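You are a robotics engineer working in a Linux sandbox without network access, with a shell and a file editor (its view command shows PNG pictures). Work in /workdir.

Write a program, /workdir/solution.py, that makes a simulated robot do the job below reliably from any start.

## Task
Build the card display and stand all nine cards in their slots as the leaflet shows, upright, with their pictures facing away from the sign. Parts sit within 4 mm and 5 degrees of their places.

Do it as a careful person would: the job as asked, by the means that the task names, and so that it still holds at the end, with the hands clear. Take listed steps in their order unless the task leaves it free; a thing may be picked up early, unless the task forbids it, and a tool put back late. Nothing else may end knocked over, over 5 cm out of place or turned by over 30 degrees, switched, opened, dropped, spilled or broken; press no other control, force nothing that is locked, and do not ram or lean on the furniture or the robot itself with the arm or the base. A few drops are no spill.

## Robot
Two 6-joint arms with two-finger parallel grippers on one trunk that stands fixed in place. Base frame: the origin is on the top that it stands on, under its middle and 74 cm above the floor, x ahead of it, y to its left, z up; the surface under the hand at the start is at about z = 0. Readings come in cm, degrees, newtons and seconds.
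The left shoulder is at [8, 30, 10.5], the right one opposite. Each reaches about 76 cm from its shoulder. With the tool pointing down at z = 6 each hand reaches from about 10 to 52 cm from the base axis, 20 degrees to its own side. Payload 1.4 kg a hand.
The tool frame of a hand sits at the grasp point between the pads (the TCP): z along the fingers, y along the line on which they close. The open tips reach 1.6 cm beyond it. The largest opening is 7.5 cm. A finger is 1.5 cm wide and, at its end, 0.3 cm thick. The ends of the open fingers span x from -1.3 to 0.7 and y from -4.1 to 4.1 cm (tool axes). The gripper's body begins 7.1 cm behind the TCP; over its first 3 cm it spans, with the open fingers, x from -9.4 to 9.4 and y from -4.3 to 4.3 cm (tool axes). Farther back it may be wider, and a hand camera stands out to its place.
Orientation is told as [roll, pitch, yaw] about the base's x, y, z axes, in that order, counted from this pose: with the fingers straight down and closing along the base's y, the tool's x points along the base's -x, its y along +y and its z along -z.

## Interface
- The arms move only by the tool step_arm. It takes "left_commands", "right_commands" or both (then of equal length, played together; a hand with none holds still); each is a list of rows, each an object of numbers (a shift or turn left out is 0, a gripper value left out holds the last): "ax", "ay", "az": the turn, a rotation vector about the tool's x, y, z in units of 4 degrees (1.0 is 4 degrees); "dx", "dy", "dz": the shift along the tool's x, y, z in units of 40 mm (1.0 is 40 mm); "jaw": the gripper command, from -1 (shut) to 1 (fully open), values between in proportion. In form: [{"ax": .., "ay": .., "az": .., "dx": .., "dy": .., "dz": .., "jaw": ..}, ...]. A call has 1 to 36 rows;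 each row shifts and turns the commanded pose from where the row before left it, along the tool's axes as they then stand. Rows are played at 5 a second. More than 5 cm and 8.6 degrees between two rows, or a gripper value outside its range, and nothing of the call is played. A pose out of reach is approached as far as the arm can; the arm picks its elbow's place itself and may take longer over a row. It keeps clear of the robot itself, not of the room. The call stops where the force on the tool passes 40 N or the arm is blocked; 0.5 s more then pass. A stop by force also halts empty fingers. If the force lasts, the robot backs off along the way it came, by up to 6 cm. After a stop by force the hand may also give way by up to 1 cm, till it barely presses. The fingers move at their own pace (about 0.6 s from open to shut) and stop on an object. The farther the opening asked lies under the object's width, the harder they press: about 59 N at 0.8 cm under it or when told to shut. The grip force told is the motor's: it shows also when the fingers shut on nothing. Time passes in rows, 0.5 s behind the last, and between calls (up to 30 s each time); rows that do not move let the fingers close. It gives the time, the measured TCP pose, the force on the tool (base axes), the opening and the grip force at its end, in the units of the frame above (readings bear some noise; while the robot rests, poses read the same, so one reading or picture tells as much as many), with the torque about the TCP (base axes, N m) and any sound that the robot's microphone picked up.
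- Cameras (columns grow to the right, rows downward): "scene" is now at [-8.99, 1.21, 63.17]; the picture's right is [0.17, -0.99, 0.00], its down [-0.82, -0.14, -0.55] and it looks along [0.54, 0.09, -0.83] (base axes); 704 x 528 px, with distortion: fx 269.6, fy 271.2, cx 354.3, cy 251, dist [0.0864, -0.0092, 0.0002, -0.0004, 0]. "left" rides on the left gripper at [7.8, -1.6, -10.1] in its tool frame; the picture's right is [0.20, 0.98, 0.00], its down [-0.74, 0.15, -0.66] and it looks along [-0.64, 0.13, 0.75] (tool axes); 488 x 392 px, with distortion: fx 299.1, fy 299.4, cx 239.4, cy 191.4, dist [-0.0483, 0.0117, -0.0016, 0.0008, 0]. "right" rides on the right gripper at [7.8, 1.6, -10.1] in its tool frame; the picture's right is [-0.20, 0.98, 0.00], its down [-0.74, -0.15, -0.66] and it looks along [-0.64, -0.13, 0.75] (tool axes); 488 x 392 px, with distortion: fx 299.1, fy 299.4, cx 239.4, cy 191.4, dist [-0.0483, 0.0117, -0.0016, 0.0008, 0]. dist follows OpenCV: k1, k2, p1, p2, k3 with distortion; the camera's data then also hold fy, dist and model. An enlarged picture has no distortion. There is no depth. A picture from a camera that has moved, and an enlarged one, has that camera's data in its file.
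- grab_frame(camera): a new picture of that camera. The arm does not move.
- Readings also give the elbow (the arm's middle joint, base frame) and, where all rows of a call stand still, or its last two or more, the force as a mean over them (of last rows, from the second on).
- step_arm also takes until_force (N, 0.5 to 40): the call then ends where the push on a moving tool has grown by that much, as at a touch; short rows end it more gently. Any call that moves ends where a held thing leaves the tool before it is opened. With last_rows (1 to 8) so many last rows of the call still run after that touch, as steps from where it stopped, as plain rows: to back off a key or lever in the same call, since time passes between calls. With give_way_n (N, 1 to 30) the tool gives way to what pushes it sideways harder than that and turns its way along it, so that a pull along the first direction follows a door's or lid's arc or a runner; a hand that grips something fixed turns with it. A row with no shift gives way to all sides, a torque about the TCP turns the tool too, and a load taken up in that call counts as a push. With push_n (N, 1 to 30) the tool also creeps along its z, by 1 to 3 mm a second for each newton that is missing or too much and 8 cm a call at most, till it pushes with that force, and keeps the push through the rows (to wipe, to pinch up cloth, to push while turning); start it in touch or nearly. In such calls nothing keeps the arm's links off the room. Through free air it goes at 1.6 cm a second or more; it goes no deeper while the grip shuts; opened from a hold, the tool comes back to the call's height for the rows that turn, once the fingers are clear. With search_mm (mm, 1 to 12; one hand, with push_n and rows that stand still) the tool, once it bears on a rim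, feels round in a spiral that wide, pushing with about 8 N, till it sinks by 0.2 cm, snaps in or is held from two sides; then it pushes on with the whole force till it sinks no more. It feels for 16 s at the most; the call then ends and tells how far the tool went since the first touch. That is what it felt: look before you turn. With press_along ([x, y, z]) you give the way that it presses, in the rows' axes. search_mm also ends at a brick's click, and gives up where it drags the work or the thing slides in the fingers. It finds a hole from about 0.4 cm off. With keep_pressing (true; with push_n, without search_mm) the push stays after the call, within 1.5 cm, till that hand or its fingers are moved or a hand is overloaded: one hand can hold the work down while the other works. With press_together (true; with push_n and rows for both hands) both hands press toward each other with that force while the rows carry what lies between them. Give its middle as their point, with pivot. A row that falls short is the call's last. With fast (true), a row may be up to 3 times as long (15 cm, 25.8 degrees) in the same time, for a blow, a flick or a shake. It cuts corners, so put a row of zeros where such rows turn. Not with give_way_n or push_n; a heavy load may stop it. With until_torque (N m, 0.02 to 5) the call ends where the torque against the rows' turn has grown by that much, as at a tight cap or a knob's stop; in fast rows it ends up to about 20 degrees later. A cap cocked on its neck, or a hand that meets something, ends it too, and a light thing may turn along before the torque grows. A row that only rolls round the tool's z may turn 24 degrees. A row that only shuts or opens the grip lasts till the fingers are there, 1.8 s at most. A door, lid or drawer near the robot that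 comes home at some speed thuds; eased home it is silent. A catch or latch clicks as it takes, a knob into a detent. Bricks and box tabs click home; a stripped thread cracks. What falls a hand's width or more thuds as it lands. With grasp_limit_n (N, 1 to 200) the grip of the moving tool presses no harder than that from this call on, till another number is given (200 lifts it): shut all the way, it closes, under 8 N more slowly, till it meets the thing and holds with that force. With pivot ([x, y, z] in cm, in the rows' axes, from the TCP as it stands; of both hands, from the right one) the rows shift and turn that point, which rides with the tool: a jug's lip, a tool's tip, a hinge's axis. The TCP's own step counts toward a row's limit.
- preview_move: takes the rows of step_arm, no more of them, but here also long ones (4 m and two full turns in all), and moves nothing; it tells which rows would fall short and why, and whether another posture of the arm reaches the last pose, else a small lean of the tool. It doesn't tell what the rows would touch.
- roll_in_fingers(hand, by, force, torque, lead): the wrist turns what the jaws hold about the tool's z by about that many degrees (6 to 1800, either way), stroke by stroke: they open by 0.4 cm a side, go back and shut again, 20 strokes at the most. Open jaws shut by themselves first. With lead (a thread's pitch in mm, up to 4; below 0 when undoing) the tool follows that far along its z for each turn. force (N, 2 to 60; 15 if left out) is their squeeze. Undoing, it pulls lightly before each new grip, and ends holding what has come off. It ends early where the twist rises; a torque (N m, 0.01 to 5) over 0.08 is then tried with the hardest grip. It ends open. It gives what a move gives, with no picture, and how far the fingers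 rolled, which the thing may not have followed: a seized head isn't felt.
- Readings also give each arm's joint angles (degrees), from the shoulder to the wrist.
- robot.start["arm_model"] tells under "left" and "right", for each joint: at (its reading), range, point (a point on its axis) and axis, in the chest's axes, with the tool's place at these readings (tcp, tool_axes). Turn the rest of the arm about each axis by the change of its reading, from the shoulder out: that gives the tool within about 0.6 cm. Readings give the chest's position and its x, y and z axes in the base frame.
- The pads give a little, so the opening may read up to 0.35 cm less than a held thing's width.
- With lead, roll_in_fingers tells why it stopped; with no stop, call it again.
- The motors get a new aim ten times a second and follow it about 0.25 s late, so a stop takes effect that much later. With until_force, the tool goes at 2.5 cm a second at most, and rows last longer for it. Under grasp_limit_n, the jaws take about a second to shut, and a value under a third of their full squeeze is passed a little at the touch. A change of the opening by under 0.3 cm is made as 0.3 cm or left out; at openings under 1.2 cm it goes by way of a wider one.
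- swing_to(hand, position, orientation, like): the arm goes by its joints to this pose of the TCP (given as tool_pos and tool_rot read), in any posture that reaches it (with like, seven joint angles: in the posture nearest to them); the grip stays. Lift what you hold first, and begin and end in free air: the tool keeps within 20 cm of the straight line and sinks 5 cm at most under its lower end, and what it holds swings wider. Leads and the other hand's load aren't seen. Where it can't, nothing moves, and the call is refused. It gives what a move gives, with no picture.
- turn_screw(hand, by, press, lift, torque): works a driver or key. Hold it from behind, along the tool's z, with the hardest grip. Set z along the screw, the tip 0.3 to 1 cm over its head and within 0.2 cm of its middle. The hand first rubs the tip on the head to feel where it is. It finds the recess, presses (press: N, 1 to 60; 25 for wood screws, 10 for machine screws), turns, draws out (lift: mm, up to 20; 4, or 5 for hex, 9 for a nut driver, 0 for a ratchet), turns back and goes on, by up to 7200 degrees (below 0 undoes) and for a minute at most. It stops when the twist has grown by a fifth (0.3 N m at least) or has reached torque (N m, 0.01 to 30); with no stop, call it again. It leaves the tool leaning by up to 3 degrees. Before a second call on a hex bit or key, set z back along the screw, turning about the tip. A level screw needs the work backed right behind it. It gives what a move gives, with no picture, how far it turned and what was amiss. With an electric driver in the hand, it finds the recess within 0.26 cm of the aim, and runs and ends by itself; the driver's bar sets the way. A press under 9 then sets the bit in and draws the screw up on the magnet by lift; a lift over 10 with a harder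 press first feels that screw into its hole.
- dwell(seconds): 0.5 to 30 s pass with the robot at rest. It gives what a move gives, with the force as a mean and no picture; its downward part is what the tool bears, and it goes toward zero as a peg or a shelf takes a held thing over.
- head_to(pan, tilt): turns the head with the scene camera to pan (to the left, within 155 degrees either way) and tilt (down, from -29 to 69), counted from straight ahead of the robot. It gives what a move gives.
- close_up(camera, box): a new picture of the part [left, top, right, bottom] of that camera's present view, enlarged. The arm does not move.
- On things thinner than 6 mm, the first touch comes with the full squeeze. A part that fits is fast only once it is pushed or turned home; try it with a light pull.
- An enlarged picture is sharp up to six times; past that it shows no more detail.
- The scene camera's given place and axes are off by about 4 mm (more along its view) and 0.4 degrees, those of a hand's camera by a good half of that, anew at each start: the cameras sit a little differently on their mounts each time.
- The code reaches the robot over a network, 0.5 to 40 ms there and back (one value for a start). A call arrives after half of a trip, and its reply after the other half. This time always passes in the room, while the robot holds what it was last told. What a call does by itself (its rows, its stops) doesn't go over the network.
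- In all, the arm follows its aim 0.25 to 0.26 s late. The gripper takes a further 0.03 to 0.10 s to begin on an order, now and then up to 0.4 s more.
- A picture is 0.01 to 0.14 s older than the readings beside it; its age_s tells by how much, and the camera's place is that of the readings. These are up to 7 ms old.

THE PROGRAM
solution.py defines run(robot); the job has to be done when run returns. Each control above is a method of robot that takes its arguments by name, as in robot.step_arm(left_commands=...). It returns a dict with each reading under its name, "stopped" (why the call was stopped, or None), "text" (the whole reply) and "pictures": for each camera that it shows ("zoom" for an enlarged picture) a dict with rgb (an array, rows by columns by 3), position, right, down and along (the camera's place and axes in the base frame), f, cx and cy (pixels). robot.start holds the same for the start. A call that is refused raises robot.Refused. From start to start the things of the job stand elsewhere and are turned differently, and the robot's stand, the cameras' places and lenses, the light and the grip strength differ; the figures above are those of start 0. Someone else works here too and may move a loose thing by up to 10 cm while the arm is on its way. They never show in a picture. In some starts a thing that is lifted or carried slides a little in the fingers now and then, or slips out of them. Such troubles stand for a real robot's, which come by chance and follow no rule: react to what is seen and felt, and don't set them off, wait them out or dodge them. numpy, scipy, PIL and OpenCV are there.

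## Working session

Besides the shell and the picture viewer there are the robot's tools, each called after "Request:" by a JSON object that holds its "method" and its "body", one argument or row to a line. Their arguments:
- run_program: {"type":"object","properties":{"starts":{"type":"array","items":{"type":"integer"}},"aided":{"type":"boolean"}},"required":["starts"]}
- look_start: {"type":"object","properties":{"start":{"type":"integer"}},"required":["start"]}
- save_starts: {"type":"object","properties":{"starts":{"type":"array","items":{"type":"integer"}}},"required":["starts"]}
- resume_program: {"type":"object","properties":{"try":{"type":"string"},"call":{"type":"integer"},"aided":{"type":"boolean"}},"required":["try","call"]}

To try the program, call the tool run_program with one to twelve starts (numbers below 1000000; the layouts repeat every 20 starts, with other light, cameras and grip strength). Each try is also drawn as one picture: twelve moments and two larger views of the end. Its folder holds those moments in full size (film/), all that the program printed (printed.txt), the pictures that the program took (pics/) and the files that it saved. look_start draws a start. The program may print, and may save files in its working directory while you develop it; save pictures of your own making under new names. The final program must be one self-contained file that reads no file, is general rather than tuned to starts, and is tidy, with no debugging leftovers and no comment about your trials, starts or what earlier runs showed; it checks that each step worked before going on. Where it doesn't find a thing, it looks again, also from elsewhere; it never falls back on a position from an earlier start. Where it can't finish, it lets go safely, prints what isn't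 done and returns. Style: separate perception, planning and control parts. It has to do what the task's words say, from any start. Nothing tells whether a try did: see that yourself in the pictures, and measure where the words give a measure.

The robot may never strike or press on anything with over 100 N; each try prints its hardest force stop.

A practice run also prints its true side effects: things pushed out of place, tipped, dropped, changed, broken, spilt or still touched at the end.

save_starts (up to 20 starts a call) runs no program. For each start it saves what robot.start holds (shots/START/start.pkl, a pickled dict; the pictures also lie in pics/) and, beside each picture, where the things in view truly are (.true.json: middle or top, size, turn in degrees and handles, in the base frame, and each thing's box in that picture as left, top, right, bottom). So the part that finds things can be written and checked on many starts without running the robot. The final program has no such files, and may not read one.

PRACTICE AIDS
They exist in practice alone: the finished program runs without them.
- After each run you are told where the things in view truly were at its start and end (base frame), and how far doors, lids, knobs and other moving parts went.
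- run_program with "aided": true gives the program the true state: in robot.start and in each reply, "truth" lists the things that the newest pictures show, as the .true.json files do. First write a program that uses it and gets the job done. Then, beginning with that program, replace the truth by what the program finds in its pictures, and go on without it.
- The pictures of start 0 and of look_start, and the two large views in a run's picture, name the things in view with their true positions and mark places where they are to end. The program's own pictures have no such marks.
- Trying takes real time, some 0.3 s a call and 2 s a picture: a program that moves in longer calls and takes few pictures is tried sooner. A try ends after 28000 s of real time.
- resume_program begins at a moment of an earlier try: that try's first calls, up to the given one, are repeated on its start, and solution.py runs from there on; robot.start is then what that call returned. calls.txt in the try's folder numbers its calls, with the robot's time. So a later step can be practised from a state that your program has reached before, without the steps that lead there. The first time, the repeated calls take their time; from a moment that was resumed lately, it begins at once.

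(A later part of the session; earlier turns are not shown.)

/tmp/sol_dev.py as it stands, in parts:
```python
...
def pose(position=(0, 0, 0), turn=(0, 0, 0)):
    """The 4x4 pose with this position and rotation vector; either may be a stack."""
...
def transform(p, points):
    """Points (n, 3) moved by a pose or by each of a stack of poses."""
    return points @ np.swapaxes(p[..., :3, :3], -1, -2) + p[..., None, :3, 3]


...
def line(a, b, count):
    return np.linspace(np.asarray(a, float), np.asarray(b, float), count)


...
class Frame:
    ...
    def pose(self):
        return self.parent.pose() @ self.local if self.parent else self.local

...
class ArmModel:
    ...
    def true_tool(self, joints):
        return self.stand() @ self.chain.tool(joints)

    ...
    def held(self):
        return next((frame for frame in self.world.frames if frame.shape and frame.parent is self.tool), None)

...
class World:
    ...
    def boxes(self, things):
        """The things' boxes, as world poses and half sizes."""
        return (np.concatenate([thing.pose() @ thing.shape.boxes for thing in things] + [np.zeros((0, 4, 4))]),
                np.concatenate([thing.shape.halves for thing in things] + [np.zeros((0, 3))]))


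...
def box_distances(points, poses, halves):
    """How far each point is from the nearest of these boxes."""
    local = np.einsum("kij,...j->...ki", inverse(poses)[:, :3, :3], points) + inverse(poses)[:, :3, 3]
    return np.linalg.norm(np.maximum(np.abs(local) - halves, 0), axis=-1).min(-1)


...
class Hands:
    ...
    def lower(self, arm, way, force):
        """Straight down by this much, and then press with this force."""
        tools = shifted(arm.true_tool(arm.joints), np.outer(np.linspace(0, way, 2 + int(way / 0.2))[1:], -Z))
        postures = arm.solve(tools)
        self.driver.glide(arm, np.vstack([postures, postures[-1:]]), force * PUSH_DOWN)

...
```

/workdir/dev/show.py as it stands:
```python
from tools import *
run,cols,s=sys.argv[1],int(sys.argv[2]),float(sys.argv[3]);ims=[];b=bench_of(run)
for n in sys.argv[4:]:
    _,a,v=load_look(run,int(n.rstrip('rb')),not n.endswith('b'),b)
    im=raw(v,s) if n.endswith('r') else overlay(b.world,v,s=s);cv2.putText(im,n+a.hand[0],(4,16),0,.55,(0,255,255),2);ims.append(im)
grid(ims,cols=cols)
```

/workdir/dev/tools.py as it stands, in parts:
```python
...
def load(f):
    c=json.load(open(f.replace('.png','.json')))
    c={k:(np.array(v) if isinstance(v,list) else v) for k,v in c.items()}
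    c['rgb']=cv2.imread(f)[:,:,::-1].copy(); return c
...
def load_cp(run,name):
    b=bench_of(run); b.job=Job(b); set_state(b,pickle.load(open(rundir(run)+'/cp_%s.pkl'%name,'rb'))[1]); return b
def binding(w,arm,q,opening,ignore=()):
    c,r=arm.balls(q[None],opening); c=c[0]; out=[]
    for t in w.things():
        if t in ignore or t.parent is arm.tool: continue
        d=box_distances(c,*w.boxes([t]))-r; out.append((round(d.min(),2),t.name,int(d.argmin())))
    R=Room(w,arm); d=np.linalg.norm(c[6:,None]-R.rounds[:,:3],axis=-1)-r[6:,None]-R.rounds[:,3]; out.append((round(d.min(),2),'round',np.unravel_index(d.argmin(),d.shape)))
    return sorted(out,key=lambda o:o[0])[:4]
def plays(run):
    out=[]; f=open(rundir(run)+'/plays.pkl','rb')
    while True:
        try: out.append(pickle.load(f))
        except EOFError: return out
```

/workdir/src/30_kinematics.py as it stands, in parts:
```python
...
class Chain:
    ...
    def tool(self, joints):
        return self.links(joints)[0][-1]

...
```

View /workdir/view/a.png

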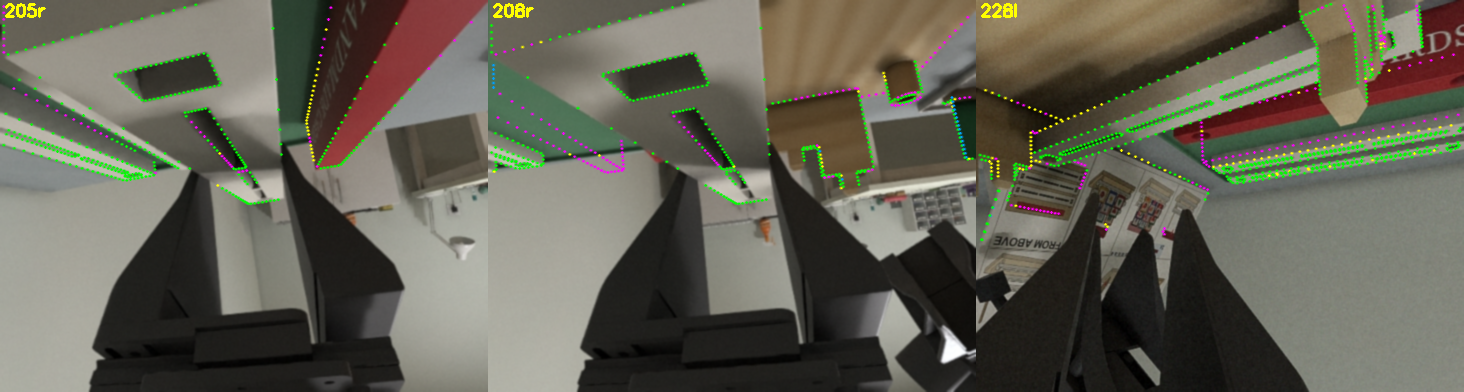

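```bash
cd /workdir/dev; cat > /tmp/t.py <<'EOF'
import sys; sys.path.insert(0,'/workdir/dev')
from tools import *
b=load_cp('041_start35','take206'); w=b.world; a=b.right
P=[p for p in plays('041_start35') if p['n']==207][0]
print([l for l in P['text'].split('\n') if 'sound' in l.lower() or 'thud' in l.lower() or 'hear' in l.lower()], P['text'][-400:])
print(a.tool.pose()[:3,3], a.held().pose()[:3,3], b.sign.pose()[:3,3])
for q in line(P['q0'],P['q'],21):
    pts=transform(a.true_tool(q),a.load())
    print(a.true_tool(q)[:3,3], 'minz %.1f'%pts[:,2].min(), 'to sign %.2f'%box_distances(pts,*w.boxes([b.sign])).min(), binding(w,a,q,3.5)[:2])
print(P['c'])
EOF
python3 /tmp/t.py; sed -n 1,133p ../src/30_kinematics.py | grep -n "def \|^[A-Z]"
```

```text
[] ct_force: [1.6, -0.3, 0.0]
right_mean force: [2.92, -0.75, 0.12]
right_torque: [-0.05, 0.05, 0.02]
right_width: 3.54
right_grasp_force: 53.2
right_joint angles: [0.8, 6.9, 0.0, 104.4, 41.9, 58.0, -42.3]
right_elbow: [11.21, -29.91, 36.7]
right joints allow a turn about the tool's z of: [170.0, -70.0]
chest position: [-0.01, 0.0, 10.5]
chest axes: [[1.0, 0.0, 0.0], [0.0, 1.0, 0.0], [0.0, 0.0, 1.0]]
[ 62.94 -31.4    7.09] [ 65.7  -28.74   5.03] [ 61.42 -24.38   0.32]
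[ 62.94 -31.4    7.09] minz 5.0 to sign 3.13 [(np.float64(2.99), 'sign', 48), (np.float64(4.36), 'shelf', 46)]
[ 62.3  -30.88   7.68] minz 5.6 to sign 2.36 [(np.float64(2.51), 'sign', 48), (np.float64(5.0), 'leaflet', 6)]
[ 61.62 -30.37   8.24] minz 6.2 to sign 1.88 [(np.float64(2.3), 'sign', 48), (np.float64(5.54), 'leaflet', 6)]
[ 60.9  -29.87   8.78] minz 6.7 to sign 1.94 [(np.float64(2.44), 'sign', 48), (np.float64(6.08), 'leaflet', 6)]
[ 60.13 -29.37   9.27] minz 7.2 to sign 2.40 [(np.float64(2.87), 'sign', 48), (np.float64(6.62), 'leaflet', 6)]
[ 59.32 -28.88   9.73] minz 7.7 to sign 2.86 [(np.float64(3.33), 'sign', 48), (np.float64(7.17), 'leaflet', 6)]
[ 58.47 -28.4   10.16] minz 8.1 to sign 3.28 [(np.float64(3.76), 'sign', 48), (np.float64(7.77), 'leaflet', 6)]
[ 57.58 -27.93  10.54] minz 8.5 to sign 3.66 [(np.float64(4.19), 'sign', 46), (np.float64(7.76), 'leaflet', 45)]
[ 56.66 -27.48  10.89] minz 8.8 to sign 3.99 [(np.float64(4.46), 'sign', 46), (np.float64(7.66), 'leaflet', 45)]
[ 55.7  -27.03  11.19] minz 9.1 to sign 4.29 [(np.float64(4.77), 'sign', 46), (np.float64(7.52), 'leaflet', 45)]
[ 54.7  -26.6   11.46] minz 9.4 to sign 4.56 [(np.float64(5.03), 'sign', 46), (np.float64(7.32), 'leaflet', 45)]
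[ 53.68 -26.18  11.68] minz 9.6 to sign 4.85 [(np.float64(5.33), 'sign', 46), (np.float64(7.08), 'leaflet', 45)]
[ 52.63 -25.77  11.86] minz 9.8 to sign 5.27 [(np.float64(5.76), 'sign', 46), (np.float64(6.79), 'leaflet', 45)]
[ 51.55 -25.39  11.99] minz 9.9 to sign 5.81 [(np.float64(6.29), 'sign', 46), (np.float64(6.46), 'leaflet', 45)]
[ 50.44 -25.01  12.08] minz 10.0 to sign 6.46 [(np.float64(6.07), 'leaflet', 45), (np.float64(6.89), 'sign', 46)]
[ 49.31 -24.66  12.12] minz 10.1 to sign 7.20 [(np.float64(5.64), 'leaflet', 45), (np.float64(7.55), 'sign', 46)]
[ 48.17 -24.32  12.12] minz 10.0 to sign 7.97 [(np.float64(5.17), 'leaflet', 45), (np.float64(7.42), 'side', 45)]
[ 47.   -24.    12.06] minz 10.0 to sign 8.77 [(np.float64(4.65), 'leaflet', 45), (np.float64(6.94), 'side', 45)]
[ 45.82 -23.69  11.97] minz 9.9 to sign 9.63 [(np.float64(4.08), 'leaflet', 45), (np.float64(6.58), 'side', 45)]
[ 44.62 -23.41  11.82] minz 9.7 to sign 10.53 [(np.float64(3.53), 'leaflet', 45), (np.float64(6.33), 'side', 45)]
[ 43.42 -23.14  11.62] minz 9.5 to sign 11.44 [(np.float64(3.13), 'leaflet', 45), (np.float64(6.23), 'side', 45)]
[[ -1.3   21.31  86.07  43.    58.56 -42.15]
 [ -0.34  16.19  92.68  41.43  58.64 -42.13]
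 [  0.5   11.75  98.42  40.07  58.71 -42.11]
 [  1.16   8.24 102.95  38.99  58.77 -42.09]
 [  1.59   5.94 105.92  38.29  58.8  -42.08]
 [  1.9    4.62 107.32  37.81  58.96 -42.03]
 [  1.9    4.62 107.32  37.81  58.96 -42.03]
 [  1.9    4.62 107.32  37.81  58.96 -42.03]]
6:TOOL_DOWN = np.diag([-1.0, 1.0, -1.0])
7:MOVING_JOINTS = [0, 1, 3, 4, 5, 6]
8:SQUARE = np.array([0.0, 0.0, 90.0, 0.0, 90.0, 0.0])   # upper arm upright, tool level
9:OPEN = 7.5
12:def read_pose(position, angles):
18:def pose_angles(p):
25:    def __init__(self, start, hand):
48:    def links(self, joints):
66:    def tool(self, joints):
69:    def solve(self, tool):
90:    def rates(self, joints):
97:def balls(a, b, count, radius):
101:FINGER_TIP, FINGER_ROOT = 1.6, -6.6
102:FINGER_OUTLINE = [(FINGER_TIP, 0.7, -0.7), (0.0, 0.8, -1.8), (-2.0, 0.9, -3.5), (-4.0, 1.0, -5.6),
106:def finger_thickness(z):
110:def finger_balls(opening):
123:def link_balls(camera_side):
```

```bash
cd /workdir/dev; grep -n -e TROUBLE -e '^found' ../runs/041_start31/log.txt ../runs/041_start37/log.txt | cut -c9-140 | head -30; grep -B6 -m1 "left the tool" ../runs/016_start1/log.txt | cut -c1-160;  grep -B14 -A3 -m1 "TROUBLE Astray the blue" ../runs/041_start37/log.txt | cut -c1-160
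```

```text
041_start31/log.txt:251:TROUBLE Trouble there is no way to bring the back shelf
041_start31/log.txt:310:TROUBLE Astray the post is not where it should be
041_start31/log.txt:312:found post [10.77  9.45  0.5 ] was [10.78  9.44  0.5 ]
041_start31/log.txt:719:TROUBLE Astray the blue card is not where it should be
041_start31/log.txt:1027:TROUBLE Astray the purple card is not where it should be
041_start31/log.txt:1038:found purple card [ 46.65 -10.47   7.35] was [ 46.66 -10.45   7.35]
041_start31/log.txt:1044:TROUBLE Astray the purple card is not where it should be
041_start37/log.txt:577:TROUBLE Astray the blue card is not where it should be
041_start37/log.txt:589:TROUBLE Astray the yellow card is not where it should be
041_start37/log.txt:620:TROUBLE Astray the blue card is not where it should be
041_start37/log.txt:627:TROUBLE Astray the blue card is not where it should be
041_start37/log.txt:634:TROUBLE Astray the blue card is not where it should be
041_start37/log.txt:641:TROUBLE Astray the blue card is not where it should be
041_start37/log.txt:648:TROUBLE Astray the blue card is not where it should be
chest axes: [[1.0, 0.0, 0.0], [0.0, 1.0, 0.0], [0.0, 0.0, 1.0]]
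stops so far: 6, the hardest at 54 N
[ 46.78  26.06  88.34  60.97  87.95 -29.71] None [ 0.14 -0.66  0.95 -0.01 -0.07 -3.26] [-1.8, -3.2, -0.4] [0.01, 0.29, 0.43] 2.34
[ 46.02  31.06  80.87  63.4   88.27 -15.8 ] None [-0.04 -0.13  0.4   2.07  0.44 -0.2 ] [0.7, -1.0, 1.7] [-0.06, 0.3, -0.05] 2.3
[45.14 36.09 72.97 66.3  88.57 -2.01] None [ 0.24 -0.05  0.39  2.79  0.02 -1.81] [-5.0, -6.9, -2.4] [0.23, 0.12, 0.21] 2.26
[44.35 40.73 65.37 69.36 88.86 11.85] None [ 0.2   0.   -0.08  2.22 -0.5  -2.71] [-1.9, -3.8, -1.6] [0.2, 0.24, 0.4] 2.26
[43.62 44.39 59.18 72.07 89.1  25.78] stopped in row 6 (right hand): the held thing left the tool; the commanded pose is now the measured one [-0.23 -0.79 -0.63
    doubt 0.63
   seen [-0.11  0.   -0.02] [ 5.1 -0.5 -0. ] [-0.04  0.01]
  let go [-0.11  0.02 -0.05] [ 3.  -0.1  0.1]
checkpoint mend636 636
> mend t=90
  sits blue card 0.47 [-0.1  -0.47 -0.09] [ 6.62 -0.13 -0.02]
  [638] look right z1.0 base 538/0.92 white tray 64/0.88 red card 32/0.80
    doubt 0.39
  approach right blue card way 20 moved [-0.02 -0.01  0.01] match 0.6116948892863897
  closed 0.14 of 0.24
  [643] look right z1.0 base 495/0.84 blue card 14/0.50X
  in hand blue card 0.0 [-0.  0.  0.] [ 0.  0. -0.]
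  [644] look right z1.0 base 506/0.84 blue card 16/0.37X
  in hand blue card 0.0 [ 0. -0. -0.] [-0. -0. -0.]
TROUBLE Astray the blue card is not where it should be
checkpoint mend647 647
> mend t=91
  sits yellow card 0.97 [ 0.01 -0.49 -0.08] [ 6.63  0.01 -0.24]
```

```bash
cd /workdir/dev; sed -n '303,314p;712,720p;1022,1046p' ../runs/041_start31/log.txt | cut -c1-150 | grep -v -e doubt -e checkp; sed -n '583,592p' ../runs/041_start37/log.txt | cut -c1-150
```

```text
  sits back shelf 0.89 [-0.01  0.02 -0.27] [-0.88 -0.1  -0.39]
> fill t=65
plan right post -0.80 [('right', array([ 0. ,  0. , 17.5]), array([ 0.59,  0.  , -0.81]))]
plan right post -0.86 [('right', array([ 0. ,  0. , 17.5]), array([ 0.59,  0.  , -0.81]))]
> take t=66
  [384] look right z1.0 white tray 181/0.67
TROUBLE Astray the post is not where it should be
  [388] look right z1.0 white tray 320/0.62
found post [10.77  9.45  0.5 ] was [10.78  9.44  0.5 ]
> fill t=67
plan right post -0.80 [('right', array([ 0. ,  0. , 17.5]), array([ 0.59,  0.  , -0.81]))]
   seen [ 0.03  0.11 -0.01] [ 5.   0.1 -0.2] [-0.01 -0.02]
  let go [ 0.05  0.11 -0.05] [ 3.3  0.2 -0. ]
> mend t=120
  sits blue card 1.00 [ 0.13 -0.45 -0.19] [ 6.41  0.07 -0.2 ]
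  [841] look right z1.0 base 516/0.82 white tray 68/0.76 red card 34/0.67
TROUBLE Astray the blue card is not where it should be
  [845] look right z1.0 base 599/0.81 white tray 146/0.73
  let go [ 0.08  0.02 -0.01] [ 3.5 -0.1 -0.1]
> mend t=162
  sits purple card 0.70 [-0.05 -0.47 -0.13] [ 4.38 -0.15  0.06]
  [1178] look right z1.0 base 385/0.73 white tray 27/0.58
TROUBLE Astray the purple card is not where it should be
  [1182] look right z1.0 base 455/0.79 white tray 149/0.70 pink card 89/0.91
  [1184] look right z1.0 base 750/0.71 white tray 176/0.76
  [1187] look right z1.0 base 429/0.82 white tray 183/0.75
  [1189] look left z1.0 base 339/0.69 white tray 247/0.68
  [1191] look right z1.0 base 612/0.82 white tray 37/0.76
  [1193] look left z1.0 base 374/0.74 white tray 96/0.85
  [1195] look right z1.0 base 625/0.73 white tray 33/0.92
  [1197] look left z1.0 base 318/0.73 white tray 176/0.86
  [1199] look right z1.0 base 636/0.76
  [1201] look left z1.0 base 403/0.84 white tray 41/0.95
found purple card [ 46.65 -10.47   7.35] was [ 46.66 -10.45   7.35]
> fill t=168
plan purple card -2.14 [('right', array([-1.2,  0. ,  8.3]), array([ 0.41,  0.  , -0.91]))]
> take t=168
  [1204] look right z1.0 base 528/0.65 white tray 53/0.73
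TROUBLE Astray the purple card is not where it should be
  [1208] look right z1.0 base 731/0.75 white tray 51/0.67
  [1210] look right z1.0 base 820/0.72 white tray 36/0.81
  approach right yellow card way 20 moved [ 0.02 -0.03 -0.01] match None
  closed 0.14 of 0.24
  [655] look right z1.0 base 404/0.75 yellow card 25/0.46X blue card 13/0.47X
  in hand yellow card 0.0 [-0. -0. -0.] [-0. -0. -0.]
  [656] look right z1.0 base 405/0.75 yellow card 28/0.46X blue card 7/0.45X
  in hand yellow card 0.0 [ 0. -0. -0.] [-0. -0. -0.]
TROUBLE Astray the yellow card is not where it should be
checkpoint mend659 659
> fill t=92
plan yellow card -1.98 [('right', array([-0.04,  0.  ,  7.4 ]), array([ 0.5 , -0.  , -0.86]))]
```

```bash
cd /workdir/dev; python3 show.py 041_start31 3 1.0 384 841 1178 1182 1204 1208; cp ../view/a.png ../view/b.png; python3 show.py 041_start37 3 1.0 638 643 655
```

```text
(no output)
```

View /workdir/view/b.png

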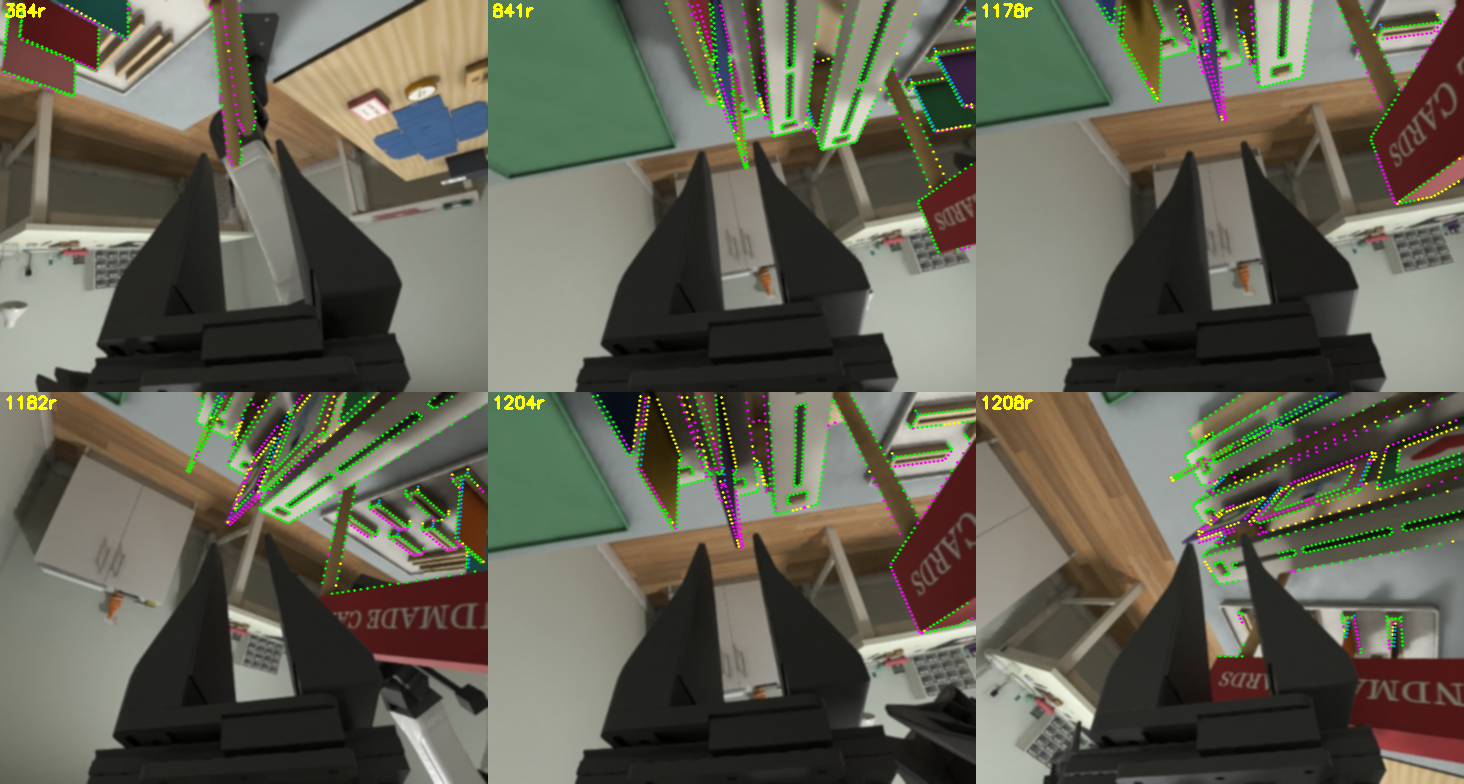

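View /workdir/view/a.png

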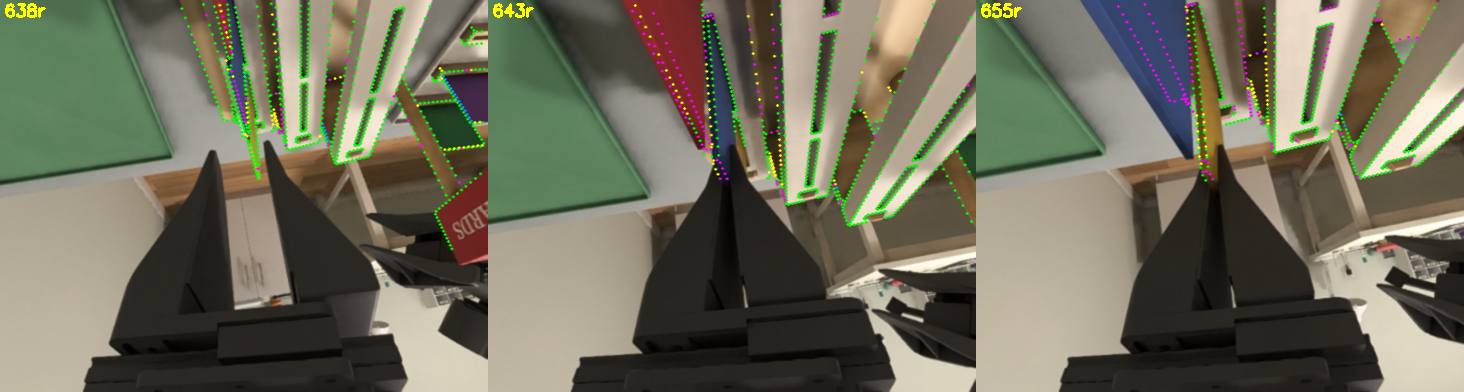

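```bash
cd /workdir; ls; ls src dev; wc -l src/*
```

```text
dev
pics
runs
shots
solution.py
src
src_033
start0
view
dev:
build.py
chain.py
dims.py
dims2.py
ed.py
fr.py
kin.py
lay.py
lg.sh
pl.py
pl2.py
r7.pkl
rect.py
sheet.py
show.py
t1.py
t10.py
t11.py
t12.py
t13.py
t14.py
t15.py
t16.py
t17.py
t18.py
t19.py
t2.py
t20.py
t21.py
t22.py
t3.py
t4.py
t5.py
t6.py
t7.py
t8.py
t9.py
tools.py
vis0.py
x_a.py
x_b.py
x_c.py
x_common.py
x_drag.py
x_leaf.py
x_meas.py
x_meas2.py
x_push.py
x_reach.py
x_servo.py
x_servo2.py
x_servo3.py
x_survey.py

src:
00_head.py
10_geometry.py
20_kit.py
30_kinematics.py
40_perception.py
50_planning.py
55_sliding.py
60_control.py
70_task.py
75_hands.py
80_job.py
    22 src/00_head.py
    70 src/10_geometry.py
   289 src/20_kit.py
   133 src/30_kinematics.py
   716 src/40_perception.py
   507 src/50_planning.py
   127 src/55_sliding.py
   207 src/60_control.py
   223 src/70_task.py
   294 src/75_hands.py
   150 src/80_job.py
  2738 total
```

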